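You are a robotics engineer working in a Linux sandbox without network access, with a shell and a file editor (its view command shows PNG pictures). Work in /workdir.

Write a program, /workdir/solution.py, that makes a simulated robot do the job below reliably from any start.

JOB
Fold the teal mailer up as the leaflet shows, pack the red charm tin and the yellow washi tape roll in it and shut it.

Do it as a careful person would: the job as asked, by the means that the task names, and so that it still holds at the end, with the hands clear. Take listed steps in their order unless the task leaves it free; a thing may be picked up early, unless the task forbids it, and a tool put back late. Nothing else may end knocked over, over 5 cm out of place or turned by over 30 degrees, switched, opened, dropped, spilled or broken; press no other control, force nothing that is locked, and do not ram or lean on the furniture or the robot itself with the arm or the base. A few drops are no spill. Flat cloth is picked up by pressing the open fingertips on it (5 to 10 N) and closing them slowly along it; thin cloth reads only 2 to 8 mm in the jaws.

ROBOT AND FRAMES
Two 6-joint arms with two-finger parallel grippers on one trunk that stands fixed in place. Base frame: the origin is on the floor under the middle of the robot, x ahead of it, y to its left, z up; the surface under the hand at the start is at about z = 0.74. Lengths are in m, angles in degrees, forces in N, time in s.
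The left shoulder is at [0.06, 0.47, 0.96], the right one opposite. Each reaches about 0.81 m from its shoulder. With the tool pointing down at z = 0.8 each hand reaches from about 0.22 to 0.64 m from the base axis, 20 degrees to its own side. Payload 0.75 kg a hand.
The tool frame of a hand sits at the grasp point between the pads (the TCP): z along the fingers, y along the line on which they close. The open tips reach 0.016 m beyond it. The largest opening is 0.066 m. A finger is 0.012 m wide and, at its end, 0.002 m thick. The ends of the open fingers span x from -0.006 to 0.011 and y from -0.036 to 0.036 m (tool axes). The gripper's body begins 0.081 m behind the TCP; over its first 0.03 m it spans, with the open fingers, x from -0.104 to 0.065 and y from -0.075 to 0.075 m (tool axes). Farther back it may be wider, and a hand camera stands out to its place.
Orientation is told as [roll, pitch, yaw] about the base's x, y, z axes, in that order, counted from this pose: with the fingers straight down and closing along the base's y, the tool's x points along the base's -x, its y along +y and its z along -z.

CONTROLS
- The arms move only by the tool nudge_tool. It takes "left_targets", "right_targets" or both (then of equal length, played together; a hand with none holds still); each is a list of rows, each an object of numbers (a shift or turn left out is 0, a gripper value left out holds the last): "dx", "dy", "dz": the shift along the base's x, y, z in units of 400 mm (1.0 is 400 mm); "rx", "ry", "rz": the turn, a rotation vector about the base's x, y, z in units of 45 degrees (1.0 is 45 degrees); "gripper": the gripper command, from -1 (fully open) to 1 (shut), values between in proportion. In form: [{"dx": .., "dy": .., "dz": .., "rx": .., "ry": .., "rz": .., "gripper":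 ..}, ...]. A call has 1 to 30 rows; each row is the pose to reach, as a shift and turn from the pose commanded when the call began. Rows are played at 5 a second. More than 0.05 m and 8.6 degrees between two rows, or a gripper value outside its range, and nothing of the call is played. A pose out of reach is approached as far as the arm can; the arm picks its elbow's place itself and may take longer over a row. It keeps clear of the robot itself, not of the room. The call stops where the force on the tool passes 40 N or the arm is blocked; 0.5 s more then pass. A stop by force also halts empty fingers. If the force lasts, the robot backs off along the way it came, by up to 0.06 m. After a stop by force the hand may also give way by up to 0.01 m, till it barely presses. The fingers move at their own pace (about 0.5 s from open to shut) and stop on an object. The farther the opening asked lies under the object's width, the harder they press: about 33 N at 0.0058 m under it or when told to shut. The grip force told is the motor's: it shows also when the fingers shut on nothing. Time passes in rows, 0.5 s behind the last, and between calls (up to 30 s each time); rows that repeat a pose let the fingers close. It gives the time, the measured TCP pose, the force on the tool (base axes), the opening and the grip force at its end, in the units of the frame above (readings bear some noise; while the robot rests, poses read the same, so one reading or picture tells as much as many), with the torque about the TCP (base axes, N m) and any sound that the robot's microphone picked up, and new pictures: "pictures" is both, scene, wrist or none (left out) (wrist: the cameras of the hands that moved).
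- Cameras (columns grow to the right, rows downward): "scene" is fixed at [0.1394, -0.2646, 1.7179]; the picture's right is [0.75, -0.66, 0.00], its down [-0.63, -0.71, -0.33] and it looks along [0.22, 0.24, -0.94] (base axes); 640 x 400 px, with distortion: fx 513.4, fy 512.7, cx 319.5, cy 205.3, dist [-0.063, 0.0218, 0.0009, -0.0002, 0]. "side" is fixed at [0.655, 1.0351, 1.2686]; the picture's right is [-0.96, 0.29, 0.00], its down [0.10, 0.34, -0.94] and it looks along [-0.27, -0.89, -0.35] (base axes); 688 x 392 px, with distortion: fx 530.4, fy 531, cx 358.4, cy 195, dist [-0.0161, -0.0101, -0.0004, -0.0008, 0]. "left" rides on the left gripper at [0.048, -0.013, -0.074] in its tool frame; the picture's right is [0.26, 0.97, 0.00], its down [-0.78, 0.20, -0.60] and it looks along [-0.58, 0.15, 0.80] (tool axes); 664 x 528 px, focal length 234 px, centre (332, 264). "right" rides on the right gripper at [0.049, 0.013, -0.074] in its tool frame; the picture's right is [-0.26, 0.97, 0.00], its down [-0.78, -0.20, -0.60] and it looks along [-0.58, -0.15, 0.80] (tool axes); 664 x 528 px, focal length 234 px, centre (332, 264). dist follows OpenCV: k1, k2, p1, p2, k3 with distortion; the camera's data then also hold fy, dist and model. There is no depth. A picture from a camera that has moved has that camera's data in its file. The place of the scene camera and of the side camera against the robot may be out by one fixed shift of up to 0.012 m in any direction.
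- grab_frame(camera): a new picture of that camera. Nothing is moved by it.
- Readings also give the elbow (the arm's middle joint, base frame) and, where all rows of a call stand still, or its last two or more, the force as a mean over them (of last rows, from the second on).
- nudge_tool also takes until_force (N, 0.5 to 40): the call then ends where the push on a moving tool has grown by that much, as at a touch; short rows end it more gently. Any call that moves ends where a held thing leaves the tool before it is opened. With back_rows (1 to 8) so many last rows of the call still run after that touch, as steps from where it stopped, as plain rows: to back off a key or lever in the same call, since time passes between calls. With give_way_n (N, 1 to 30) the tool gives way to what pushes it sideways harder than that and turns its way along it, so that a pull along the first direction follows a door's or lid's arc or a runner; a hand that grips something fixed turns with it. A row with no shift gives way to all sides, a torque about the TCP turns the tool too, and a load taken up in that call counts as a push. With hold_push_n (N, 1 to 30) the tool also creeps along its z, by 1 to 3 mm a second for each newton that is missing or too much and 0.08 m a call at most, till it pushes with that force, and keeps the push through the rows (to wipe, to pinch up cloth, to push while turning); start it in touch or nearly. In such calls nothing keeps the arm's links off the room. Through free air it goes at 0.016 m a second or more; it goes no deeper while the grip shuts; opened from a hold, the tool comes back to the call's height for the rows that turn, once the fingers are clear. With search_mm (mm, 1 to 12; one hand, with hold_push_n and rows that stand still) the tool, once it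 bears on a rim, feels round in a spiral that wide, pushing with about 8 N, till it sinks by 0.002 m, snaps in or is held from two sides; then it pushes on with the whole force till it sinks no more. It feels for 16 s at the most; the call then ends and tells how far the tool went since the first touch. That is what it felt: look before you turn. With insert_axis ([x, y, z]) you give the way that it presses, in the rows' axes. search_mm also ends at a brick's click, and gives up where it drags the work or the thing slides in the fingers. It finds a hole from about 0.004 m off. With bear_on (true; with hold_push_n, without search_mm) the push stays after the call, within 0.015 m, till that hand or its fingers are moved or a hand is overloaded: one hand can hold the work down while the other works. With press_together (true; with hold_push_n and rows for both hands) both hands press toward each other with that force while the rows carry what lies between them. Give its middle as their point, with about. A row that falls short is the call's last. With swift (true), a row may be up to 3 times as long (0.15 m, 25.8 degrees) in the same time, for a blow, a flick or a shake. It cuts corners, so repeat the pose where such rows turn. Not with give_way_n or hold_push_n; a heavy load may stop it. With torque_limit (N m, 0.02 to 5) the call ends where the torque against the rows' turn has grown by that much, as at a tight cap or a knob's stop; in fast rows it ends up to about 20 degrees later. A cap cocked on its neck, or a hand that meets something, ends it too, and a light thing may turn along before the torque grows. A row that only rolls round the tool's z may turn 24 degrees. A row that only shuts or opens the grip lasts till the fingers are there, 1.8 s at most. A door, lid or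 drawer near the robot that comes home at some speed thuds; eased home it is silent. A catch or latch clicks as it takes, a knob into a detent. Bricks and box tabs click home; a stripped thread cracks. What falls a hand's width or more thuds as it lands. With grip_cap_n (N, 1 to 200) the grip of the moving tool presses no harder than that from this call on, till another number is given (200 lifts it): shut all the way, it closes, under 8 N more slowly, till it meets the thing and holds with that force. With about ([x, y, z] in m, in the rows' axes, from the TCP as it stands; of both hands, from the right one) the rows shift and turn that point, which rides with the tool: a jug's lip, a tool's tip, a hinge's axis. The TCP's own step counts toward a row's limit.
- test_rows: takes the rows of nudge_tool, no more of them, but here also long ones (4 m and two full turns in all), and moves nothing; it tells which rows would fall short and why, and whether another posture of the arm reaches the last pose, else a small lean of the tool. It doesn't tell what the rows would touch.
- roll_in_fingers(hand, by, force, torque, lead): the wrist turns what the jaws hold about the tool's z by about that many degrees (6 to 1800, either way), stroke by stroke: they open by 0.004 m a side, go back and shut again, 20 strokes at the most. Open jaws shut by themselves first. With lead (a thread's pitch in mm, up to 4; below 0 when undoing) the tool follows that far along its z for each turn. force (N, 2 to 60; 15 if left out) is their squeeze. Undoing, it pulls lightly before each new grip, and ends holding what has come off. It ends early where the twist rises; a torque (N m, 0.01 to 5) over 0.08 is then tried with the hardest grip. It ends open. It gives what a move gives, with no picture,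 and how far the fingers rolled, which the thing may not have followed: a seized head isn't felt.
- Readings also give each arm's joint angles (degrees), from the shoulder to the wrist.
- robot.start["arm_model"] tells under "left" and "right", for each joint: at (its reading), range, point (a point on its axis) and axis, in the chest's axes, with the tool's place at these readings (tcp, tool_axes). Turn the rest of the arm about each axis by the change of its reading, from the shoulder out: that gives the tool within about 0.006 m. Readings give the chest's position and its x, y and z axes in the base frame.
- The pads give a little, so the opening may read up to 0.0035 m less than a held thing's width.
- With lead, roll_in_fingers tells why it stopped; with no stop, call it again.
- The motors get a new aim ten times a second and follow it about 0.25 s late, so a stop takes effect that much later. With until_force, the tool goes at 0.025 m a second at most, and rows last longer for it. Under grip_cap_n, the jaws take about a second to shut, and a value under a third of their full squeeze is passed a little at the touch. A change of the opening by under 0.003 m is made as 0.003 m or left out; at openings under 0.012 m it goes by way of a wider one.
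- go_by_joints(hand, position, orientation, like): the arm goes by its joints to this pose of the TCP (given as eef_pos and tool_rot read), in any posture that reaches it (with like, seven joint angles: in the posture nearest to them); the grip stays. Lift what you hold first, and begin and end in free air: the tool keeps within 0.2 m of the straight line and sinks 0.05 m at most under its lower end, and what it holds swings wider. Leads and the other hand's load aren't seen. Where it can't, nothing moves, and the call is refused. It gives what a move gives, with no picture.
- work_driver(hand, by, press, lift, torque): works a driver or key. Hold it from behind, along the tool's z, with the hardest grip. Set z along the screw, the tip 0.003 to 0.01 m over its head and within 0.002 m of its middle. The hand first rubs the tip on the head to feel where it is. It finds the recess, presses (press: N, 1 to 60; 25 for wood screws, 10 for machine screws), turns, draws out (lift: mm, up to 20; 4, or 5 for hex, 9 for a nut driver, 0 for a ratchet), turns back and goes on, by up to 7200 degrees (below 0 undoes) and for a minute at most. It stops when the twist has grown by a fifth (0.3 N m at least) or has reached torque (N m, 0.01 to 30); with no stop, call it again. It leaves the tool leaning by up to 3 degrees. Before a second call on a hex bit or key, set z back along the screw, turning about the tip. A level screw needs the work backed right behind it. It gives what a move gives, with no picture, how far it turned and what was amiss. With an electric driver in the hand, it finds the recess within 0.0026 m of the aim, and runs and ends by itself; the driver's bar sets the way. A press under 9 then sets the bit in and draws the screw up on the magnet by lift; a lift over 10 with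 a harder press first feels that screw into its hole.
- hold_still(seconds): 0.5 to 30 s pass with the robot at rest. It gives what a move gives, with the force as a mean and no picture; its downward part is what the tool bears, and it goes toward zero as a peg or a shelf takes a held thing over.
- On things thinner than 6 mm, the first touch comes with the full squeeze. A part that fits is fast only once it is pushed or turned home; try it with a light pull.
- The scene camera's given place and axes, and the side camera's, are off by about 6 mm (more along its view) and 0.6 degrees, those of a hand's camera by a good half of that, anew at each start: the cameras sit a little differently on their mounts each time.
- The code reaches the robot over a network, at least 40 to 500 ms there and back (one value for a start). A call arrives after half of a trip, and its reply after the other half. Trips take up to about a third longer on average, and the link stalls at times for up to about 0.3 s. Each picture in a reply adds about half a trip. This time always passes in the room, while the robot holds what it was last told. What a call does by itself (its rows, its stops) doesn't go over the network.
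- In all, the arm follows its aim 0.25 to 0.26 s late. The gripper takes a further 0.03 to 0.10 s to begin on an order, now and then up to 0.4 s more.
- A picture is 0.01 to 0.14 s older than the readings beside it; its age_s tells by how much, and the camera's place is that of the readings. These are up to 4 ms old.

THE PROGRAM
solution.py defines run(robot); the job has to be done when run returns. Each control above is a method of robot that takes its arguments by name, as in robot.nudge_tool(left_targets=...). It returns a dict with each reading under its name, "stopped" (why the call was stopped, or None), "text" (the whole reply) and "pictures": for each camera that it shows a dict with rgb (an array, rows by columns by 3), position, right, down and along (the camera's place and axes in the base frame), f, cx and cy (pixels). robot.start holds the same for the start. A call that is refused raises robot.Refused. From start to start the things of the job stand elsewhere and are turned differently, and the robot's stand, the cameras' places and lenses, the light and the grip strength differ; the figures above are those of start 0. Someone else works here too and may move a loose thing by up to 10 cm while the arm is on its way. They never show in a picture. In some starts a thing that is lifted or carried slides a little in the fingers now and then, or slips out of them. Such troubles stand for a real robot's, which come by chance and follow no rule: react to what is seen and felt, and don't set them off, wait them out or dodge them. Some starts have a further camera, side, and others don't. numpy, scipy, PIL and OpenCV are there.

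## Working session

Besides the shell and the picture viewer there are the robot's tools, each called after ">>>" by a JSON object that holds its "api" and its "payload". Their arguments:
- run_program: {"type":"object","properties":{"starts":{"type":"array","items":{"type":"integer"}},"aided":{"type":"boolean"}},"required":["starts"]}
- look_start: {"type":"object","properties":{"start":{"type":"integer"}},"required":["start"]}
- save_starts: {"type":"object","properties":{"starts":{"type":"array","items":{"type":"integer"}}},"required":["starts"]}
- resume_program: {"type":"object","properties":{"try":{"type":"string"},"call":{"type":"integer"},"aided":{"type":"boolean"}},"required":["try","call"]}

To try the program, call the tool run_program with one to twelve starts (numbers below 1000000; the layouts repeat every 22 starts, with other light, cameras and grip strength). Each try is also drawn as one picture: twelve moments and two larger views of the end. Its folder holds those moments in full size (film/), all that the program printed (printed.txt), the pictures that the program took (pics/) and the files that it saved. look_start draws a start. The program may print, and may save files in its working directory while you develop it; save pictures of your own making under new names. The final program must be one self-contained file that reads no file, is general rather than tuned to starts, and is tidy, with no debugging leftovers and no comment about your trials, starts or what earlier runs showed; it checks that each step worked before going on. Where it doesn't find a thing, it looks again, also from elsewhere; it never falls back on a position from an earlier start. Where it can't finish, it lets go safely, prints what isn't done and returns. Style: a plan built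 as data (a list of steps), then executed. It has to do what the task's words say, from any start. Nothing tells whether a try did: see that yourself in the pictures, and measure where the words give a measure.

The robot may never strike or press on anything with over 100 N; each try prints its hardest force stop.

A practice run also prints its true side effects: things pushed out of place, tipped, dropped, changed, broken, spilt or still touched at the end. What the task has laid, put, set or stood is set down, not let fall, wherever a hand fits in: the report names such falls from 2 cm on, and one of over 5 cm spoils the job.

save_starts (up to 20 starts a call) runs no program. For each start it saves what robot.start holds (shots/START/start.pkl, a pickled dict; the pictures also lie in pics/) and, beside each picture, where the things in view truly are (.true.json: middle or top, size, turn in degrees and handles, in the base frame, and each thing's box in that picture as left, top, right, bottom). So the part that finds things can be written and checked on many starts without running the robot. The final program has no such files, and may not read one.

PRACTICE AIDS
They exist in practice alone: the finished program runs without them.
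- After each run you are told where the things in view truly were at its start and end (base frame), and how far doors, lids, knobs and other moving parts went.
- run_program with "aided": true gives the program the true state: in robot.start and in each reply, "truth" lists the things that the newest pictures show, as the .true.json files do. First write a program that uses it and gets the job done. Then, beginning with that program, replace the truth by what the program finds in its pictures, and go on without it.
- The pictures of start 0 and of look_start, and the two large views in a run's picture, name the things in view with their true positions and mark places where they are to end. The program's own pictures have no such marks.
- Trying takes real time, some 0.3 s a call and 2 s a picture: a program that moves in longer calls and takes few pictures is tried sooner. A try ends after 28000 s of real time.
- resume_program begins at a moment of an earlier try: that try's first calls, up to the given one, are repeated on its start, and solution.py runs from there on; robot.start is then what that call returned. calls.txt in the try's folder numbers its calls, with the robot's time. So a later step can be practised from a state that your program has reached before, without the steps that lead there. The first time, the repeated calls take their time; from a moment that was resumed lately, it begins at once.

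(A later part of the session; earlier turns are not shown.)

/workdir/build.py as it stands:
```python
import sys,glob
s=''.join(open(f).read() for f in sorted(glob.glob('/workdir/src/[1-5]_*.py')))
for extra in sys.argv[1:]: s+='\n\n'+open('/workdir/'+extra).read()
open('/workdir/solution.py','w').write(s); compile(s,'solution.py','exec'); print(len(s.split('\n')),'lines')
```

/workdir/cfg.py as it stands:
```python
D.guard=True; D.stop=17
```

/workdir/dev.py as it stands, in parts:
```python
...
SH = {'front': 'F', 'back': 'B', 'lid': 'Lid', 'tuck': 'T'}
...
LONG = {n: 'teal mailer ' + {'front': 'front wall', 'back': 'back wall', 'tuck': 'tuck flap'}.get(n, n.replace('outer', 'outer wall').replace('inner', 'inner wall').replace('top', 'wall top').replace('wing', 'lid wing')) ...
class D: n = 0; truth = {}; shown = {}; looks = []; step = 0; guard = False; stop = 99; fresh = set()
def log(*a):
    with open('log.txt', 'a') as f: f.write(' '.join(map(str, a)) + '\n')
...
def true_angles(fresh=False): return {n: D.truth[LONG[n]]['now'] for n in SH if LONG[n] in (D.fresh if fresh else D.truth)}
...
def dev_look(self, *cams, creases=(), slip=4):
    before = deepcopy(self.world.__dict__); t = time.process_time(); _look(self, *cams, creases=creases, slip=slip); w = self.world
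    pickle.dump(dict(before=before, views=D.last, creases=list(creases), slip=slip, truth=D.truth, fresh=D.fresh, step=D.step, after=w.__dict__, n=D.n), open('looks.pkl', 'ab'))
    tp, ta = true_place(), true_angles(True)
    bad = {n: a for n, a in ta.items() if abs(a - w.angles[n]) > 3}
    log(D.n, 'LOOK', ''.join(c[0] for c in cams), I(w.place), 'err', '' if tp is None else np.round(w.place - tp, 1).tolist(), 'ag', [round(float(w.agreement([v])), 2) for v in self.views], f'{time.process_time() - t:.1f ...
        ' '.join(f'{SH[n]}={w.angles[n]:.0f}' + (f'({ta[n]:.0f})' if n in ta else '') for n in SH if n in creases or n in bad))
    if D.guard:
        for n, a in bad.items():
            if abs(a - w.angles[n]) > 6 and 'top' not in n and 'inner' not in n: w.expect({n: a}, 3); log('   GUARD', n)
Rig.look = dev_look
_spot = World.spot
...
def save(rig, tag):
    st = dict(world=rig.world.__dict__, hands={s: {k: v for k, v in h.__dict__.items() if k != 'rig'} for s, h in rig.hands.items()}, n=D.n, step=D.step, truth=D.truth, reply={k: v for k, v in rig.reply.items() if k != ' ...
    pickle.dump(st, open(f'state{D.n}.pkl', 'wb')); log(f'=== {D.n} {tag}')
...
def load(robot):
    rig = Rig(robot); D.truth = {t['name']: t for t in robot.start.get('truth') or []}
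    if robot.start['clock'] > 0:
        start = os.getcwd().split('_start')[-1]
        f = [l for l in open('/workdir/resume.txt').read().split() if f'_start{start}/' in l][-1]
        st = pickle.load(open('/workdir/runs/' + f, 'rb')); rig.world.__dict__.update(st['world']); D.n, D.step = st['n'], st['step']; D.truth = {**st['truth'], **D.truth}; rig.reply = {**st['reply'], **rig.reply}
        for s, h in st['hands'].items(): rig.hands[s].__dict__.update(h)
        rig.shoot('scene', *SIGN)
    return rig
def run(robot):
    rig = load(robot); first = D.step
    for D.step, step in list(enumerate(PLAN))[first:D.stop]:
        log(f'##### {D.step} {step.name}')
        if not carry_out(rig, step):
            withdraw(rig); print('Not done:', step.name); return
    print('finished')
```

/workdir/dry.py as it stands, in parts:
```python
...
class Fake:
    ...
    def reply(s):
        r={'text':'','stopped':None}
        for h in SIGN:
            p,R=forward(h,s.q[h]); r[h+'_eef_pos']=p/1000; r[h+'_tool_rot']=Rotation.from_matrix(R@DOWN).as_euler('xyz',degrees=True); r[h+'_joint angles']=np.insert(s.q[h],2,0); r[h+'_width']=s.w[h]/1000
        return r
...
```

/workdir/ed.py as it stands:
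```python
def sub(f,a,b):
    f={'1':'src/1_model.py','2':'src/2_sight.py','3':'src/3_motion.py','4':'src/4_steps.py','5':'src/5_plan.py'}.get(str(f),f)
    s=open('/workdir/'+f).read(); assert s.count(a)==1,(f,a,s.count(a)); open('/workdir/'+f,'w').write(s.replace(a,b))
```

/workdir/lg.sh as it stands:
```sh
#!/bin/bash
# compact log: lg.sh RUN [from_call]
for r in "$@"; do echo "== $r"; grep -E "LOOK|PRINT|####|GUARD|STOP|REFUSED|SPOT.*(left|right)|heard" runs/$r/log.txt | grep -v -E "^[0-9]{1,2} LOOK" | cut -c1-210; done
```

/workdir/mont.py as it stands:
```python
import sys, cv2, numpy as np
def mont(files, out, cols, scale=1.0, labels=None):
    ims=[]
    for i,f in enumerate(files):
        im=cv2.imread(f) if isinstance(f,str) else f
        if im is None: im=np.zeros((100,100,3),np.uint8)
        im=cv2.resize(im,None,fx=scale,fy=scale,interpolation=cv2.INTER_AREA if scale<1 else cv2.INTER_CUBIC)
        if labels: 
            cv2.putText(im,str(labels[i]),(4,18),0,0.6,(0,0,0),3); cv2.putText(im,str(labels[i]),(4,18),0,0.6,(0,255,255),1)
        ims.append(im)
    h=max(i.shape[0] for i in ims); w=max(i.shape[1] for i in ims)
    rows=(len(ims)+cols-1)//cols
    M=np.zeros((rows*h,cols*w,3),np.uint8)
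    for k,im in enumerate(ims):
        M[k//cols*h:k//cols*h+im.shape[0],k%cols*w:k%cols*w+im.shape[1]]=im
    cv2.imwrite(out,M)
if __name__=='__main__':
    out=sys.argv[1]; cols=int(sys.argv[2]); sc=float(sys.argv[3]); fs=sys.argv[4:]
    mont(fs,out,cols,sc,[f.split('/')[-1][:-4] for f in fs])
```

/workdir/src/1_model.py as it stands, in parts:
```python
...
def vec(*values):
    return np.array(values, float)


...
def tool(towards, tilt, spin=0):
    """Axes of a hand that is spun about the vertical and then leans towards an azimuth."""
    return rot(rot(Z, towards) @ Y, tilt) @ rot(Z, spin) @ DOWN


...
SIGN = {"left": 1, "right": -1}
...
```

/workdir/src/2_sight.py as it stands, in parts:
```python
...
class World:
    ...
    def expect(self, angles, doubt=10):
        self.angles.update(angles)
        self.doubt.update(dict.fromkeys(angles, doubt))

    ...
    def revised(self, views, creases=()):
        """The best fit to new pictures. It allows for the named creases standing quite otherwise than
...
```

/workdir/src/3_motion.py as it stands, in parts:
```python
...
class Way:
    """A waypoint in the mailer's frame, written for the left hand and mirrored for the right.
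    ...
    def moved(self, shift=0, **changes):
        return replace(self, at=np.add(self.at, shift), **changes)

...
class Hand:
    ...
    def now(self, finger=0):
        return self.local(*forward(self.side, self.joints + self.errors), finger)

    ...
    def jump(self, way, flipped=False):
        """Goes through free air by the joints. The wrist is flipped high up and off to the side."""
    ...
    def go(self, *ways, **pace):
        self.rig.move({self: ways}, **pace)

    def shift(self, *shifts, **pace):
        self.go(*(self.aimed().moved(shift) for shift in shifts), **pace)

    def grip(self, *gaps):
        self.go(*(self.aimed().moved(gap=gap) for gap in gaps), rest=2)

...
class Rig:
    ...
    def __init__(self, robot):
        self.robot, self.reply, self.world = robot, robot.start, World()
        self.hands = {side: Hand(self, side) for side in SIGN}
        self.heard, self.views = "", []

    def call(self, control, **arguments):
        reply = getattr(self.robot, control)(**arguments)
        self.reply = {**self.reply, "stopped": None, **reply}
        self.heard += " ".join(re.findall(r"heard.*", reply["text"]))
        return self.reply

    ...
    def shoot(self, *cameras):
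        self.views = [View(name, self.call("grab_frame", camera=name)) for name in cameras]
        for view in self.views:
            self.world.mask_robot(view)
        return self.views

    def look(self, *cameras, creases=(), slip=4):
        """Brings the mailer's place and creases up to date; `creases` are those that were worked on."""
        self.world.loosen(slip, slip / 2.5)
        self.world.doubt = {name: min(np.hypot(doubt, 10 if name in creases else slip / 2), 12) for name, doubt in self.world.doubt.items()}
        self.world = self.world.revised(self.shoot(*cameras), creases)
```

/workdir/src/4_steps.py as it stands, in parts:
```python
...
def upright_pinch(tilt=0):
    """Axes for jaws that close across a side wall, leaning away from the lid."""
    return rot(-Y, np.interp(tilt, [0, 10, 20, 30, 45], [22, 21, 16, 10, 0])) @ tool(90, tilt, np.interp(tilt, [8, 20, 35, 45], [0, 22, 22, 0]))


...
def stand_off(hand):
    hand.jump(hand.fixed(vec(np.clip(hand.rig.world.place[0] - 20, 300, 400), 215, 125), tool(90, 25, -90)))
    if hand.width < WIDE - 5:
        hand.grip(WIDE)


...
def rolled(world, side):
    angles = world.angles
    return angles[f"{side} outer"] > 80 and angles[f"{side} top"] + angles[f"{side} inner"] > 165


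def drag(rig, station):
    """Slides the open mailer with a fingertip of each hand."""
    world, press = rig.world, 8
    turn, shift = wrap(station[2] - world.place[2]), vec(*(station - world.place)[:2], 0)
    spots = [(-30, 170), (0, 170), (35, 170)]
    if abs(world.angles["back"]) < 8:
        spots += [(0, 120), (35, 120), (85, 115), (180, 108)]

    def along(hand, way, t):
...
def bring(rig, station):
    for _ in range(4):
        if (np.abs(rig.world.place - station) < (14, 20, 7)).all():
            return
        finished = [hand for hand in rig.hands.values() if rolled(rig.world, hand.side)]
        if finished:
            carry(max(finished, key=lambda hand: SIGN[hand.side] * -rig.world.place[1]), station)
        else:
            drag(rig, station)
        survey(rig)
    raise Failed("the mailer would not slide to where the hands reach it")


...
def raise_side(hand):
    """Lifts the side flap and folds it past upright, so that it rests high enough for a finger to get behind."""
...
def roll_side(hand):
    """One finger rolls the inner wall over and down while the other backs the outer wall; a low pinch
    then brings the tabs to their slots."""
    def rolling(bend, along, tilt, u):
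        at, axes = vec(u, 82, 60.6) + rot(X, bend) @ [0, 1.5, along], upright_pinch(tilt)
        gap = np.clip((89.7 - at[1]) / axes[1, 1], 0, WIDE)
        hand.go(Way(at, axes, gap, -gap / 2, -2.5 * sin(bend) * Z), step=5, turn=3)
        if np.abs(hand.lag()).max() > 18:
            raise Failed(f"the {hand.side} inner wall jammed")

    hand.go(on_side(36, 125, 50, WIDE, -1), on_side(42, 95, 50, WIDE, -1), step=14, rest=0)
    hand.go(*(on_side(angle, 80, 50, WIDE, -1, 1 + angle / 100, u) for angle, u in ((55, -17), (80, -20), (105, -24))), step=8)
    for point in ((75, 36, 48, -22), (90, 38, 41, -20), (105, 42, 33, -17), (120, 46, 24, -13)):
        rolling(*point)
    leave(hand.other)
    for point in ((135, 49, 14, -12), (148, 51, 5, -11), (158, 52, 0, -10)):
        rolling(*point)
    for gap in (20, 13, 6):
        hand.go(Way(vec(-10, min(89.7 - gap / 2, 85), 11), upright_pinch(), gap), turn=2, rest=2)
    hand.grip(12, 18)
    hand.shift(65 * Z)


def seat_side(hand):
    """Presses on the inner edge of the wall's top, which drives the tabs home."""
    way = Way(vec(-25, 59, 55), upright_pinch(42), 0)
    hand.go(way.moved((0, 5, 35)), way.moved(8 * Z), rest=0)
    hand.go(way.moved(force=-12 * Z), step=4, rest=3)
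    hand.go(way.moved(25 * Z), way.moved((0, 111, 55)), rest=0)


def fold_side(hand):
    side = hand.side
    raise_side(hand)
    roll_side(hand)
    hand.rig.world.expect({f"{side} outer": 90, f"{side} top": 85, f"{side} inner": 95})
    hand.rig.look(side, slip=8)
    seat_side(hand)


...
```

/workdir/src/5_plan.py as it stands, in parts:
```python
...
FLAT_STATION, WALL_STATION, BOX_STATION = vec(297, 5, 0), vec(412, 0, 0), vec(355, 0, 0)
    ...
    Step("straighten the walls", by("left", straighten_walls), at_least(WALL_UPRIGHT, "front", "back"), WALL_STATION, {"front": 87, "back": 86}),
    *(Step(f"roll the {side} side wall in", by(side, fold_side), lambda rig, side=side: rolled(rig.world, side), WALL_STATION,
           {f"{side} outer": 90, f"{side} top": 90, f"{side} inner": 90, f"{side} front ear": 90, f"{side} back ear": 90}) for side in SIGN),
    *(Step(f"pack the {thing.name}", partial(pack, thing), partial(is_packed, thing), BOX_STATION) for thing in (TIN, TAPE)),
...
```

View /workdir/v/a.png

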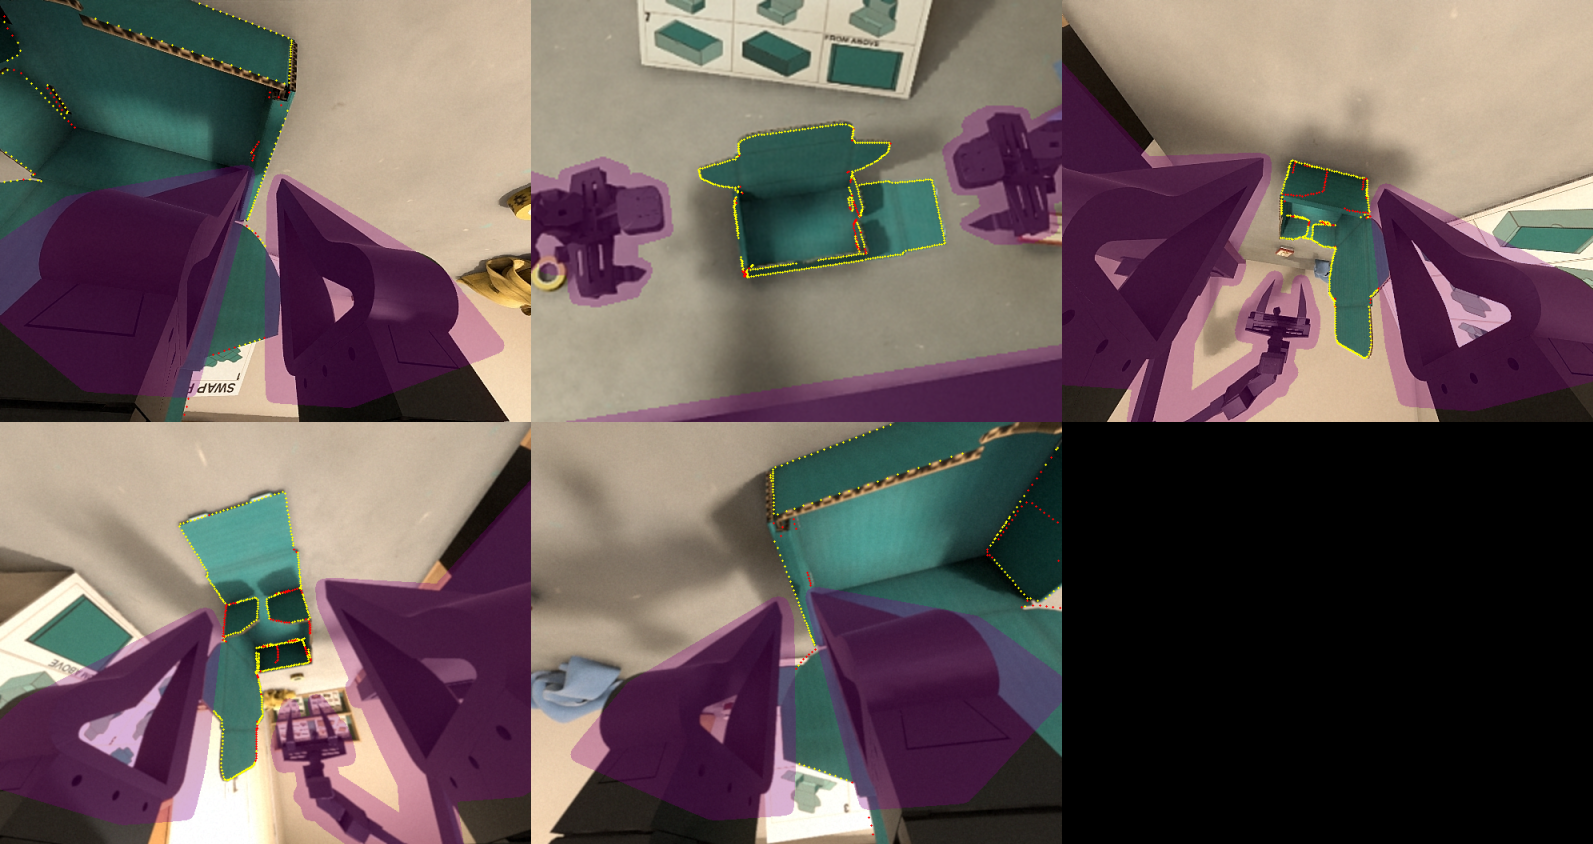

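```bash
cd /workdir && grep -h -B3 -A3 -E "^[0-9]+ z[0-9]" runs/04[5-7]_start19/printed.txt | cut -c1-170 | head -50; python3 - <<'E'
from ed import sub
sub('dev.py',"rig = load(robot); first = D.step","rig = load(robot); first = D.step\n    if D.exp and D.exp(rig) is None: return")
sub('dev.py',"guard = False;","guard = False; exp = None;")
sub('dev.py',"Rig.look = dev_look","    if creases == () and slip > 4: save(self, 'looked')\nRig.look = dev_look")
E
cat > x1.py <<'E'
def exp(rig):
    hand=rig.hands['left']
    way = Way(vec(-25, 59, 55), upright_pinch(42), 0)
    hand.jump(way.moved((0,60,55)))
    hand.go(way.moved((0, 5, 35)), way.moved(8 * Z), rest=0)
    for f in (8,14,19,24):
        hand.go(way.moved(force=-f * Z), step=4, rest=3); log('f',f,hand.now().at,rig.reply['left_wrist_force'])
    hand.go(way.moved(25 * Z))
    way = Way(vec(-22, 81, 62), upright_pinch(15), 0)
    hand.go(way.moved(25*Z), way.moved(8 * Z), rest=0)
    for f in (4,8,14,19):
        hand.go(way.moved(force=-f * Z), step=4, rest=3); log('f',f,np.round(hand.now().at,1).tolist(),rig.reply['left_wrist_force'])
    hand.go(way.moved(25 * Z))
D.exp=exp
E
echo 056_start19/state318.pkl >> resume.txt; python3 build.py dev.py cfg.py x1.py
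```

```text
1491 lines
```

>>> {"api": "resume_program", "payload": {"try": "056_start19", "call": 318, "aided": true}}

```text
start 19: the program ran to its end; ended at 558 s after 16 calls; force stops 0; side effects: none; picture: runs/057_start19/film.png
truly, at the start (base frame, m): teal mailer middle [0.351, 0.036, 0.741], turned -95.0 degrees; red charm tin middle [0.399, -0.3, 0.749], turned -104.0 degrees; teal mailer inside top [0.355, 0.035, 0.743], turned -95.0 degrees; yellow washi tape roll middle [0.412, 0.369, 0.748], turned -105.0 degrees; teal mailer left wall top middle [0.363, 0.186, 0.741], turned to 0.0 degrees (shut 90.0, open 0.0); teal mailer left inner wall middle [0.366, 0.218, 0.741], turned to 0.0 degrees (shut 90.0, open 0.0); teal mailer left outer wall middle [0.361, 0.153, 0.741], turned to -0.0 degrees (shut 90.0, open 0.0); teal mailer left back ear middle [0.444, 0.138, 0.741], turned to 0.0 degrees (shut 90.0, open 0.0); teal mailer left front ear middle [0.275, 0.152, 0.741], turned to -0.0 degrees (shut 90.0, open 0.0); teal mailer left lid wing middle [0.53, 0.12, 0.741], turned to 0.0 degrees (shut 90.0, open 0.0); teal mailer back wall middle [0.437, 0.029, 0.741], turned to -0.0 degrees (shut 90.0, open 0.0); teal mailer front wall middle [0.265, 0.043, 0.741], turned to 0.0 degrees (shut 90.0, open 0.0); teal mailer right wall top middle [0.338, -0.115, 0.741], turned to 0.0 degrees (shut 90.0, open 0.0); teal mailer right inner wall middle [0.336, -0.147, 0.741], turned to 0.0 degrees (shut 90.0, open 0.0); teal mailer right outer wall middle [0.341, -0.082, 0.741], turned to -0.0 degrees (shut 90.0, open 0.0); teal mailer right front ear middle [0.257, -0.067, 0.741], turned to -0.0 degrees (shut 90.0, open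 0.0)
truly, at the end (base frame, m): teal mailer middle [0.417, 0.01, 0.741], turned -91.0 degrees; red charm tin middle [0.369, -0.355, 0.749], turned -104.0 degrees; teal mailer inside top [0.421, 0.01, 0.743], turned -91.0 degrees; yellow washi tape roll middle [0.412, 0.369, 0.748], turned -105.0 degrees; teal mailer left wall top middle [0.419, 0.095, 0.802], turned to 69.6 degrees (shut 90.0, open 0.0); teal mailer left inner wall middle [0.419, 0.091, 0.774], turned to 108.8 degrees (shut 90.0, open 0.0); teal mailer left front ear middle [0.387, 0.096, 0.77], turned to 89.5 degrees (shut 90.0, open 0.0); teal mailer left outer wall middle [0.419, 0.098, 0.771], turned to 89.8 degrees (shut 90.0, open 0.0); teal mailer left back ear middle [0.453, 0.094, 0.772], turned to 89.5 degrees (shut 90.0, open 0.0); teal mailer left lid wing middle [0.485, 0.107, 0.856], turned to 1.3 degrees (shut 90.0, open 0.0); teal mailer front wall middle [0.36, 0.011, 0.771], turned to 88.6 degrees (shut 90.0, open 0.0); teal mailer lid middle [0.483, 0.008, 0.855], turned to 0.2 degrees (shut 90.0, open 0.0); teal mailer back wall middle [0.476, 0.009, 0.771], turned to 85.1 degrees (shut 90.0, open 0.0); teal mailer right inner wall middle [0.413, -0.173, 0.742], turned to 0.1 degrees (shut 90.0, open 0.0); teal mailer tuck flap middle [0.489, 0.008, 0.935], turned to -0.0 degrees (shut 90.0, open 0.0); teal mailer right lid wing middle [0.48, -0.09, 0.856], turned to 0.9 degrees (shut 90.0, open 0.0)
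truly, parts that move: teal mailer left wall top turns from 90 (shut) to 0 (open) degrees: 0 at the start, -0.4 to 98.1 on the way, 69.6 at the end; teal mailer left inner wall turns from 90 (shut) to 0 (open) degrees: 0 at the start, -1.3 to 110.1 on the way, 108.8 at the end; teal mailer left outer wall turns from 90 (shut) to 0 (open) degrees: -0 at the start, -0.1 to 90.8 on the way, 89.8 at the end; teal mailer left back ear turns from 90 (shut) to 0 (open) degrees: 0 at the start, -8 to 145.8 on the way, 89.5 at the end; teal mailer left front ear turns from 90 (shut) to 0 (open) degrees: -0 at the start, -31.7 to 169.5 on the way, 89.5 at the end; teal mailer left lid wing turns from 90 (shut) to 0 (open) degrees: 0 at the start, 0 to 11.7 on the way, 1.3 at the end; teal mailer back wall turns from 90 (shut) to 0 (open) degrees: -0 at the start, -0 to 92.5 on the way, 85.1 at the end; teal mailer front wall turns from 90 (shut) to 0 (open) degrees: 0 at the start, 0 to 92.4 on the way, 88.6 at the end
```

```bash
cd /workdir && cut -c1-170 runs/057_start19/log.txt
```

```text
322 540s exp/jump left | 1,0,-1  | F=89 B=85 eLF=90 eLB=90 oL=90 tL=70 iL=109 eRF=93 eRB=81 
323 541s run/exp l:e(0,0,1) w0 7N | 1,0,-1  |  
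324 543s run/exp l:e(0,-1,0) w0 17N | 1,0,-1  |  
f 8 [-25.  58.  55.] [-4.5, 3.4, 15.7]
325 545s run/exp l:e(0,-2,-1) w0 23N | 1,0,-1  |  
f 14 [-25.  57.  54.] [-4.5, 3.4, 22.7]
326 546s run/exp l:e(1,-1,-1) w0 31N | 1,0,-1  |  
f 19 [-24.  58.  54.] [-3.4, 2.6, 30.2]
327 547s run/exp l:e(1,-1,-1) w0 37N | 1,0,-1  |  
f 24 [-24.  58.  54.] [-4.6, 2.6, 36.9]
328 549s run/exp l:e(0,-1,1) w0 6N | -2,4,-1  |  
329 551s run/exp l:e(-1,-1,1) w0 4N | -2,4,-1  |  
330 553s run/exp l:e(-4,1,-4) w0 8N | -2,4,-1  |  
f 4 [-25.6, 82.1, 58.1] [-2.3, 3.4, 7.0]
331 554s run/exp l:e(-3,0,-5) w0 10N | -2,4,-1  |  
f 8 [-25.2, 81.3, 56.7] [-0.6, 0.2, 10.1]
332 555s run/exp l:e(-3,0,-6) w0 19N | -2,4,-1  |  
f 14 [-25.3, 81.4, 56.4] [-0.4, 0.4, 18.8]
333 557s run/exp l:e(-3,1,-6) w0 25N | -3,5,-1 tilt1 |  
f 19 [-25.5, 82.3, 56.1] [-2.4, 3.2, 24.8]
334 558s run/exp l:e(-1,0,1) w0 6N | -4,10,-1  |  
```

```bash
cd /workdir && cat >> dev.py <<'E'
def ta(*names): t = true_angles(); log('   ', ' '.join(f'{SH[n]}={t[n]:.1f}' for n in names), 'grip', [D.rig.reply[s + '_grasp_force'] for s in SIGN], [round(h.width, 1) for h in D.rig.hands.values()])
def snap(cam, name): cv2.imwrite(f'{name}.png', D.rig.call('grab_frame', camera=cam)['pictures'][cam]['rgb'][:, :, ::-1])
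E
sed -i 's/rig = load(robot); first/D.rig = rig = load(robot); first/' dev.py
cat > x1.py <<'E'
def exp(rig):
    hand=rig.hands['left']; N=('left outer','left top','left inner')
    def peek(name):
        r=hand.other; r.jump(Way(vec(-10,60,110),tool(90,30,-90))); r.go(Way(vec(-10,-10,90),tool(90,30,-90)),Way(vec(-10,-35,25),tool(90,20,-90),30)); snap('right',name); r.go(Way(vec(-10,-10,90),tool(90,30,-90)),Way(vec(-10,200,110),tool(90,30,-90)))
    peek('p0')
    way=Way(vec(-10,85,11),upright_pinch(),24)
    hand.jump(way.moved(75*Z)); hand.go(way.moved(60*Z),way,step=12,rest=2); log(hand.now().at); ta(*N)
    for g in (12,6,3,0):
        hand.go(way.moved(gap=g),rest=3); ta(*N)
    for f in (6,12):
        hand.go(way.moved(gap=0,force=-f*Z),rest=3); ta(*N)
    hand.go(way.moved(gap=0)); hand.grip(12,18); ta(*N)
    hand.shift(65*Z); ta(*N)
    stand_off(hand); rig.look('scene'); peek('p1')
D.exp=exp
E
python3 build.py dev.py cfg.py x1.py
```

```text
1494 lines
```

>>> {"api": "resume_program", "payload": {"try": "056_start19", "call": 318, "aided": true}}

```text
start 19: the program ran to its end; ended at 573 s after 25 calls; force stops 0; side effects: none; picture: runs/058_start19/film.png
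truly, at the start (base frame, m): teal mailer middle [0.351, 0.036, 0.741], turned -95.0 degrees; red charm tin middle [0.399, -0.3, 0.749], turned -104.0 degrees; teal mailer inside top [0.355, 0.035, 0.743], turned -95.0 degrees; yellow washi tape roll middle [0.412, 0.369, 0.748], turned -105.0 degrees; teal mailer left wall top middle [0.363, 0.186, 0.741], turned to 0.0 degrees (shut 90.0, open 0.0); teal mailer left inner wall middle [0.366, 0.218, 0.741], turned to 0.0 degrees (shut 90.0, open 0.0); teal mailer left outer wall middle [0.361, 0.153, 0.741], turned to -0.0 degrees (shut 90.0, open 0.0); teal mailer left back ear middle [0.444, 0.138, 0.741], turned to 0.0 degrees (shut 90.0, open 0.0); teal mailer left front ear middle [0.275, 0.152, 0.741], turned to -0.0 degrees (shut 90.0, open 0.0); teal mailer left lid wing middle [0.53, 0.12, 0.741], turned to 0.0 degrees (shut 90.0, open 0.0); teal mailer back wall middle [0.437, 0.029, 0.741], turned to -0.0 degrees (shut 90.0, open 0.0); teal mailer front wall middle [0.265, 0.043, 0.741], turned to 0.0 degrees (shut 90.0, open 0.0); teal mailer right wall top middle [0.338, -0.115, 0.741], turned to 0.0 degrees (shut 90.0, open 0.0); teal mailer right inner wall middle [0.336, -0.147, 0.741], turned to 0.0 degrees (shut 90.0, open 0.0); teal mailer right outer wall middle [0.341, -0.082, 0.741], turned to -0.0 degrees (shut 90.0, open 0.0); teal mailer right front ear middle [0.257, -0.067, 0.741], turned to -0.0 degrees (shut 90.0, open 0.0)
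truly, at the end (base frame, m): teal mailer middle [0.421, -0.001, 0.741], turned -91.0 degrees; red charm tin middle [0.369, -0.355, 0.749], turned -104.0 degrees; teal mailer inside top [0.425, -0.001, 0.743], turned -91.0 degrees; yellow washi tape roll middle [0.412, 0.369, 0.748], turned -105.0 degrees; teal mailer right inner wall middle [0.419, -0.184, 0.742], turned to 0.1 degrees (shut 90.0, open 0.0); teal mailer right lid wing middle [0.486, -0.1, 0.856], turned to 0.9 degrees (shut 90.0, open 0.0); teal mailer right wall top middle [0.42, -0.152, 0.742], turned to -0.1 degrees (shut 90.0, open 0.0); teal mailer right outer wall middle [0.42, -0.119, 0.742], turned to 0.4 degrees (shut 90.0, open 0.0); teal mailer left lid wing middle [0.488, 0.097, 0.856], turned to 1.3 degrees (shut 90.0, open 0.0); teal mailer right front ear middle [0.387, -0.084, 0.771], turned to 92.7 degrees (shut 90.0, open 0.0); teal mailer right back ear middle [0.455, -0.09, 0.772], turned to 81.2 degrees (shut 90.0, open 0.0); teal mailer left wall top middle [0.422, 0.084, 0.801], turned to 78.9 degrees (shut 90.0, open 0.0); teal mailer left outer wall middle [0.422, 0.087, 0.771], turned to 89.6 degrees (shut 90.0, open 0.0); teal mailer left inner wall middle [0.422, 0.08, 0.773], turned to 100.3 degrees (shut 90.0, open 0.0); teal mailer left back ear middle [0.456, 0.084, 0.772], turned to 89.5 degrees (shut 90.0, open 0.0); teal mailer lid middle [0.488, -0.002, 0.855], turned to 0.1 degrees (shut 90.0, open 0.0)
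truly, parts that move: teal mailer left wall top turns from 90 (shut) to 0 (open) degrees: 0 at the start, 0 to 78.9 on the way, 78.9 at the end; teal mailer left inner wall turns from 90 (shut) to 0 (open) degrees: 0 at the start, 0 to 109.1 on the way, 100.3 at the end; teal mailer left outer wall turns from 90 (shut) to 0 (open) degrees: -0 at the start, -0 to 90 on the way, 89.6 at the end; teal mailer left back ear turns from 90 (shut) to 0 (open) degrees: 0 at the start, 0 to 89.6 on the way, 89.5 at the end; teal mailer left front ear turns from 90 (shut) to 0 (open) degrees: -0 at the start, -0 to 89.5 on the way, 89.5 at the end; teal mailer left lid wing turns from 90 (shut) to 0 (open) degrees: 0 at the start, 0 to 1.4 on the way, 1.3 at the end; teal mailer back wall turns from 90 (shut) to 0 (open) degrees: -0 at the start, -0 to 85.3 on the way, 84.8 at the end; teal mailer front wall turns from 90 (shut) to 0 (open) degrees: 0 at the start, 0 to 88.6 on the way, 87.1 at the end
```

```bash
cd /workdir && cut -c1-170 runs/058_start19/log.txt; python3 mont.py v/a.png 2 1.3 runs/058_start19/p0.png runs/058_start19/p1.png
```

```text
322 539s peek/jump right | 1,0,-1  | F=89 B=85 eLF=90 eLB=90 oL=90 tL=70 iL=109 eRF=93 eRB=81 
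323 541s exp/peek r:e(-2,0,1) w30 13N | 1,0,-1  |  
325 545s exp/peek r:e(1,1,-1) w30 9N | 1,0,-1  |  
326 547s exp/jump left | 1,0,-1  |  
327 550s run/exp l:e(0,1,0) w24 6N | 0,0,0  |  
[-10.  86.  11.]
    oL=89.8 tL=69.5 iL=109.1 grip [0.1, 0.0] [24.1, 29.7]
328 551s run/exp l:e(-1,0,-1) w12 3N | 0,0,0  |  
    oL=89.8 tL=69.5 iL=109.1 grip [0.0, 0.1] [12.0, 29.7]
329 553s run/exp l:e(-1,0,-1) w8 4N | 0,-1,0  |  
    oL=89.9 tL=71.1 iL=109.0 grip [16.7, 0.0] [8.4, 29.7]
330 554s run/exp l:e(-1,0,-1) w8 5N | 0,-1,0  |  
    oL=89.9 tL=71.1 iL=109.0 grip [17.5, 0.1] [8.4, 29.7]
331 555s run/exp l:e(-1,0,-1) w8 5N | 0,-1,0  |  
    oL=89.9 tL=71.1 iL=109.0 grip [17.4, 0.1] [8.4, 29.7]
332 557s run/exp l:e(-1,0,-1) w8 15N | 0,-1,0  | tL=72 
    oL=90.0 tL=71.8 iL=108.4 grip [16.6, 0.1] [8.4, 29.7]
333 558s run/exp l:e(0,0,-2) w8 20N | 0,-1,0  | tL=78 iL=102 
    oL=89.9 tL=78.2 iL=102.2 grip [16.8, 0.0] [8.4, 29.7]
334 559s run/exp l:e(0,0,0) w8 7N | 0,-2,0  |  
335 561s exp/grip l:e(0,-1,2) w18 10N | 0,-1,-1  | iL=100 
    oL=89.6 tL=78.9 iL=100.3 grip [0.0, 0.0] [18.2, 29.7]
336 562s run/exp l:e(-1,-1,1) w18 5N | 0,-1,-1  |  
    oL=89.6 tL=78.9 iL=100.3 grip [0.0, 0.1] [18.2, 29.7]
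337 565s stand_off/jump left | 0,-1,-1  |  
338 566s stand_off/grip l:e(0,0,0) w66 8N | 0,-1,-1  |  
339 LOOK s 420,-1,0 err [-0.6, 0.4, 0.7] ag [0.88] 0.2s tL=96(79) iL=92(100)
340 568s peek/jump right | 1,0,-1  |  
341 570s exp/peek r:e(-1,-1,1) w30 15N | 1,0,-1  |  
343 573s exp/peek r:e(0,0,0) w30 9N | 1,0,-1  |  
```

View /workdir/v/a.png

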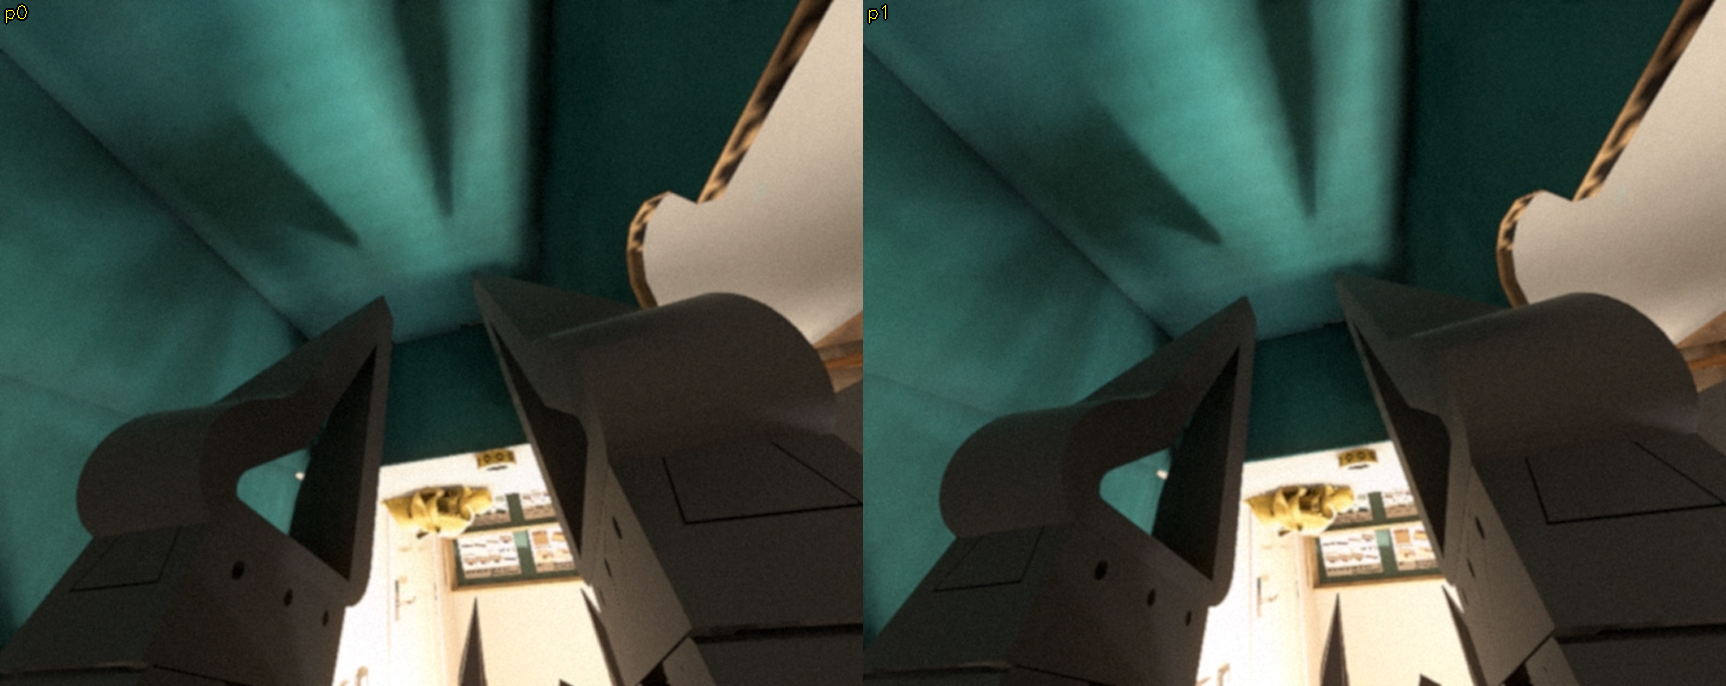

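```bash
cd /workdir
python3 - <<'E'
from ed import sub
sub(4,'''    for gap in (20, 13, 6):
        hand.go(Way(vec(-10, min(89.7 - gap / 2, 85), 11), upright_pinch(), gap), turn=2, rest=2)
    hand.grip(12, 18)
    hand.shift(65 * Z)


def seat_side(hand):
    """Presses on the inner edge of the wall's top, which drives the tabs home."""
    way = Way(vec(-25, 59, 55), upright_pinch(42), 0)
    hand.go(way.moved((0, 5, 35)), way.moved(8 * Z), rest=0)
    hand.go(way.moved(force=-12 * Z), step=4, rest=3)
    hand.go(way.moved(25 * Z), way.moved((0, 111, 55)), rest=0)


def fold_side(hand):
    side = hand.side
    raise_side(hand)
    roll_side(hand)
    hand.rig.world.expect({f"{side} outer": 90, f"{side} top": 85, f"{side} inner": 95})
    hand.rig.look(side, slip=8)
    seat_side(hand)
''','''

def latch_side(hand):
    """A low pinch brings the tabs over their slots and starts them; a press on the inner edge of the
    wall's top drives them home."""
    rig, side = hand.rig, hand.side
    home = {f"{side} {name}": 90 for name in ("outer", "top", "inner", "front ear", "back ear")}
    for gap in (20, 13, 0):
        hand.go(Way(vec(-10, min(89.7 - gap / 2, 85), 13), upright_pinch(), gap), turn=2, rest=2)
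    pinched = hand.now()
    hand.go(pinched.moved(force=-16 * Z), rest=3)
    hand.go(pinched)
    hand.grip(12, 18)
    hand.shift(65 * Z)
    rig.world.expect(home, 2)
    rig.look(side, slip=8)
    way = Way(vec(-25, 59, 55), upright_pinch(42), 0)
    hand.go(way.moved((0, 5, 35)), way.moved(8 * Z), rest=0)
    hand.go(way.moved(force=-16 * Z), step=4, rest=3)
    hand.go(way.moved(25 * Z), way.moved((0, 111, 55)), rest=0)
    if "click" in rig.heard:
        rig.locked.update(home)


def fold_side(hand):
    hand.rig.heard = ""
    if rolled(hand.rig.world, hand.side):
        above = Way(vec(-10, 80, 80), upright_pinch(), 30)
        hand.jump(above)
        hand.go(above.moved(-60 * Z), step=12)
    else:
        raise_side(hand)
        roll_side(hand)
    latch_side(hand)
''')
sub(4,'''    """One finger rolls the inner wall over and down while the other backs the outer wall; a low pinch
    then brings the tabs to their slots."""''','''    """One finger rolls the inner wall over and down while the other backs the outer wall."""''')
sub(4,'finished = [hand for hand in rig.hands.values() if rolled(rig.world, hand.side)]','finished = [hand for hand in rig.hands.values() if is_latched(hand.side, rig)]')
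sub(4,'''def drag(rig, station):''','''def is_latched(side, rig):
    return f"{side} inner" in rig.locked


def drag(rig, station):''')
sub(3,'self.heard, self.views = "", []','self.heard, self.views, self.locked = "", [], {}')
sub(3,'''        self.world = self.world.revised(self.shoot(*cameras), creases)''','''        self.world.expect(self.locked, 0.5)
        self.world = self.world.revised(self.shoot(*cameras), [name for name in creases if name not in self.locked])''')
sub(5,'''lambda rig, side=side: rolled(rig.world, side), WALL_STATION,
           {f"{side} outer": 90, f"{side} top": 90, f"{side} inner": 90, f"{side} front ear": 90, f"{side} back ear": 90}) for side in SIGN),''','''partial(is_latched, side), WALL_STATION,
           {f"{side} outer": 90, f"{side} top": 90, f"{side} inner": 90}) for side in SIGN),''')
sub('dev.py',"n=D.n, step=D.step, truth=D.truth, reply","locked=rig.locked, n=D.n, step=D.step, truth=D.truth, reply")
sub('dev.py',"D.n, D.step = st['n'], st['step'];","D.n, D.step = st['n'], st['step']; rig.locked = st.get('locked', {});")
sub('dev.py',"if abs(a - w.angles[n]) > 3}","if abs(a - w.angles[n]) > 3 and n not in self.locked}")
sub('dev.py',"rig.shoot('scene', *SIGN)\n    return rig","rig.shoot('scene', *SIGN); D.n -= 0\n    return rig")
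E
echo 056_start19/state261.pkl >> resume.txt; python3 build.py dev.py cfg.py; sed -n '255,263p' runs/056_start19/calls.txt; head -3 runs/056_start19/log.txt | cut -c1-100;  head -2 runs/056_start19/calls.txt; wc -l runs/056_start19/calls.txt
```

```text
1494 lines
255 437.4 s go_by_joints
256 438.9 s nudge_tool
257 441.3 s go_by_joints
258 443.3 s nudge_tool
259 443.4 s grab_frame
260 443.5 s grab_frame
261 443.7 s grab_frame
262 446.0 s go_by_joints
263 448.4 s nudge_tool
##### 6 raise the front wall
##### 7 fold the right ears in
168 267s hold_down/jump left | 0,-4,3  | F=86 B=83 eLF=-18 eLB=-8 eRF=-18 eRB=2 
1 2.2 s go_by_joints
2 4.6 s go_by_joints
521 runs/056_start19/calls.txt
```

```bash
cd /workdir && echo "D.guard=True; D.stop=17" > cfg.py; python3 build.py dev.py cfg.py
```

```text
1494 lines
```

>>> {"api": "resume_program", "payload": {"try": "056_start19", "call": 261, "aided": true}}

```text
start 19: the program ran to its end; ended at 635 s after 114 calls; force stops 0; side effects: swap box right roll is still touched; picture: runs/059_start19/film.png
truly, at the start (base frame, m): teal mailer middle [0.351, 0.036, 0.741], turned -95.0 degrees; red charm tin middle [0.399, -0.3, 0.749], turned -104.0 degrees; teal mailer inside top [0.355, 0.035, 0.743], turned -95.0 degrees; yellow washi tape roll middle [0.412, 0.369, 0.748], turned -105.0 degrees; teal mailer left wall top middle [0.363, 0.186, 0.741], turned to 0.0 degrees (shut 90.0, open 0.0); teal mailer left inner wall middle [0.366, 0.218, 0.741], turned to 0.0 degrees (shut 90.0, open 0.0); teal mailer left outer wall middle [0.361, 0.153, 0.741], turned to -0.0 degrees (shut 90.0, open 0.0); teal mailer left back ear middle [0.444, 0.138, 0.741], turned to 0.0 degrees (shut 90.0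, open 0.0); teal mailer left front ear middle [0.275, 0.152, 0.741], turned to -0.0 degrees (shut 90.0, open 0.0); teal mailer left lid wing middle [0.53, 0.12, 0.741], turned to 0.0 degrees (shut 90.0, open 0.0); teal mailer back wall middle [0.437, 0.029, 0.741], turned to -0.0 degrees (shut 90.0, open 0.0); teal mailer front wall middle [0.265, 0.043, 0.741], turned to 0.0 degrees (shut 90.0, open 0.0); teal mailer right wall top middle [0.338, -0.115, 0.741], turned to 0.0 degrees (shut 90.0, open 0.0); teal mailer right inner wall middle [0.336, -0.147, 0.741], turned to 0.0 degrees (shut 90.0, open 0.0); teal mailer right outer wall middle [0.341, -0.082, 0.741], turned to -0.0 degrees (shut 90.0, open 0.0); teal mailer right front ear middle [0.257, -0.067, 0.741], turned to -0.0 degrees (shut 90.0, open 0.0)
truly, at the end (base frame, m): teal mailer middle [0.313, 0.233, 0.775], turned -179.0 degrees; red charm tin middle [0.369, -0.355, 0.749], turned -104.0 degrees; teal mailer inside top [0.314, 0.229, 0.776], turned -179.0 degrees; yellow washi tape roll middle [0.412, 0.369, 0.748], turned -105.0 degrees; teal mailer left lid wing middle [0.449, 0.172, 0.843], turned to 1.2 degrees (shut 90.0, open 0.0); teal mailer tuck flap middle [0.388, 0.167, 0.955], turned to -0.0 degrees (shut 90.0, open 0.0); teal mailer left wall top middle [0.415, 0.234, 0.798], turned to 77.4 degrees (shut 90.0, open 0.0); teal mailer lid middle [0.357, 0.17, 0.88], turned to 1.4 degrees (shut 90.0, open 0.0); teal mailer left inner wall middle [0.4, 0.234, 0.773], turned to 101.7 degrees (shut 90.0, open 0.0); teal mailer left outer wall middle [0.406, 0.234, 0.769], turned to 89.6 degrees (shut 90.0, open 0.0); teal mailer left front ear middle [0.403, 0.267, 0.77], turned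 to 89.5 degrees (shut 90.0, open 0.0); teal mailer left back ear middle [0.404, 0.2, 0.77], turned to 89.5 degrees (shut 90.0, open 0.0); teal mailer front wall middle [0.324, 0.292, 0.802], turned to 85.7 degrees (shut 90.0, open 0.0); teal mailer back wall middle [0.325, 0.174, 0.802], turned to 86.0 degrees (shut 90.0, open 0.0); teal mailer right lid wing middle [0.266, 0.169, 0.919], turned to 0.9 degrees (shut 90.0, open 0.0); teal mailer right front ear middle [0.247, 0.266, 0.835], turned to 92.3 degrees (shut 90.0, open 0.0)
truly, parts that move: teal mailer left wall top turns from 90 (shut) to 0 (open) degrees: 0 at the start, -0.4 to 97.8 on the way, 77.4 at the end; teal mailer left inner wall turns from 90 (shut) to 0 (open) degrees: 0 at the start, 0 to 110.4 on the way, 101.7 at the end; teal mailer left outer wall turns from 90 (shut) to 0 (open) degrees: -0 at the start, -0.1 to 90.8 on the way, 89.6 at the end; teal mailer left back ear turns from 90 (shut) to 0 (open) degrees: 0 at the start, -8 to 145.8 on the way, 89.5 at the end; teal mailer left front ear turns from 90 (shut) to 0 (open) degrees: -0 at the start, -31.7 to 169.5 on the way, 89.5 at the end; teal mailer left lid wing turns from 90 (shut) to 0 (open) degrees: 0 at the start, 0 to 11.7 on the way, 1.2 at the end; teal mailer back wall turns from 90 (shut) to 0 (open) degrees: -0 at the start, -0 to 92.5 on the way, 86 at the end; teal mailer front wall turns from 90 (shut) to 0 (open) degrees: 0 at the start, 0 to 92.4 on the way, 85.7 at the end
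roll the left side wall in: the right arm did not take up its posture
Not done: roll the left side wall in
```

```bash
cd /workdir; ./lg.sh 059_start19; grep -E "latch" runs/059_start19/log.txt | cut -c1-140; grep -E "===" runs/059_start19/log.txt | tr '\n' ' '
```

```text
== 059_start19
##### 10 roll the left side wall in
270 LOOK l 415,0,1 err [-1.3, 0.9, -0.3] ag [0.91] 0.4s tL=-1(-0) iL=-1(0)
280 LOOK l 415,1,1 err [-1.3, 1.1, 0.6] ag [0.96] 0.4s tL=-4(6) iL=19(9)
290 LOOK l 415,1,1 err [-1.4, 0.4, 0.7] ag [0.96] 0.4s tL=-0(8) iL=20(10)
300 506s roll_side/rolling l:e(-1,3,6) w56 1N r:e(-2,-5,0) w0 5N | 1,-1,0  | tL=86 iL=28 STOP stopped in row 2 (left hand): the held thing left the tool; the commanded pose is now the measured o
314 LOOK l 421,1,1 err [0.2, 2.4, -0.2] ag [0.81] 0.2s Lid=3(-0) tL=90(70) iL=90(109)
324 LOOK slr 419,2,1 err [-0.6, -0.5, 0.0] ag [0.86, 0.79, 0.84] 1.4s oL=98(90) tL=96(70) iL=92(109)
   GUARD left outer
334 LOOK l 421,3,0 err [-0.5, 1.6, 0.3] ag [0.81] 0.2s tL=90(70) iL=90(106)
342 LOOK slr 418,5,0 err [-0.8, 0.1, 0.5] ag [0.83, 0.77, 0.83] 1.6s oL=98(90) tL=97(70) iL=92(105)
   GUARD left outer
352 LOOK l 436,13,-6 err [20.4, 1.6, -3.8] ag [0.2] 1.7s tL=90(73) iL=90(97)
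360 LOOK slr 403,266,-61 err [90.8, 61.5, 28.7] ag [0.15, 0.03, 0.1] 5.2s oL=90(90) tL=90(76) iL=90(103)
PRINT roll the left side wall in: the right arm did not take up its posture
371 LOOK slr 314,247,-89 err [0.7, 14.4, -0.5] ag [0.57, 0.33, 0.1] 4.3s F=90(86) oL=79(90) tL=85(77) iL=86(102)
   GUARD left outer
PRINT Not done: roll the left side wall in
307 519s fold_side/latch_side l:e(0,0,1) w21 9N | 5,-1,-1  | tL=84 iL=83 
308 520s fold_side/latch_side l:e(0,-2,1) w14 9N | 5,-2,-1  | tL=72 iL=102 
309 521s fold_side/latch_side l:e(-1,-1,1) w8 10N | 6,-3,-1  | iL=109 
310 523s fold_side/latch_side l:e(0,0,-1) w8 29N | 6,-3,-1  | iL=107 
311 524s fold_side/latch_side l:e(0,0,0) w8 6N | 6,-3,0 tilt1 | tL=74 
312 526s latch_side/grip l:e(0,-1,0) w18 9N | 6,-2,0  | tL=70 
313 528s fold_side/latch_side l:e(-2,0,-2) w18 6N | 6,-2,0  |  
315 530s fold_side/latch_side l:e(-1,2,-3) w0 7N | 0,-2,0  |  
316 532s fold_side/latch_side l:e(-1,1,-1) w0 33N | 0,-2,0  | iL=109 
317 534s fold_side/latch_side l:e(-1,1,-4) w0 9N | -1,1,0  |  
327 549s fold_side/latch_side l:e(-1,2,-2) w20 7N | 1,-2,0  |  
328 550s fold_side/latch_side l:e(0,0,1) w13 12N | 2,-4,0  |  
329 551s fold_side/latch_side l:e(0,-1,1) w8 11N | 1,-3,0  |  
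330 553s fold_side/latch_side l:e(0,0,-1) w8 26N | 1,-2,0  | tL=71 
331 554s fold_side/latch_side l:e(0,0,0) w8 8N | 2,-3,0  |  
332 556s latch_side/grip l:e(2,0,2) w18 5N | 2,-1,-1  | iL=106 
333 558s fold_side/latch_side l:e(0,0,1) w18 5N | 2,-1,-1  |  
335 561s fold_side/latch_side l:e(0,0,1) w0 6N | 0,-2,0  |  
336 562s fold_side/latch_side l:e(-1,-2,0) w0 26N | 0,-2,0  |  
337 565s fold_side/latch_side l:e(1,1,0) w0 8N | -2,2,0  |  
345 576s fold_side/latch_side l:e(-2,1,0) w20 5N | 1,-2,0  |  
346 577s fold_side/latch_side l:e(0,0,1) w13 11N | 2,-1,0  |  
347 578s fold_side/latch_side l:e(-1,0,0) w8 12N | 2,-2,0  | tL=70 iL=110 
348 580s fold_side/latch_side l:e(0,0,-1) w8 25N | 2,-1,0  |  
349 581s fold_side/latch_side l:e(1,0,1) w8 7N | 2,-2,0  |  
350 583s latch_side/grip l:e(2,0,3) w18 6N | 2,2,-1  | tL=72 iL=99 
351 584s fold_side/latch_side l:e(0,0,0) w18 6N | -2,6,-2 tilt13 | iL=97 
353 589s fold_side/latch_side l:e(-1,0,0) w8 7N | -16,-18,7 tilt50 | iL=110 
354 590s fold_side/latch_side l:e(-11,2,-21) w9 9N | -30,-14,1 tilt46 | tL=74 iL=106 
355 593s fold_side/latch_side l:e(0,1,-1) w8 10N | 1,94,7 tilt47 |  
=== 314 looked === 324 surveyed === 334 looked === 342 surveyed === 352 looked === 360 surveyed === 371 surveyed 
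```

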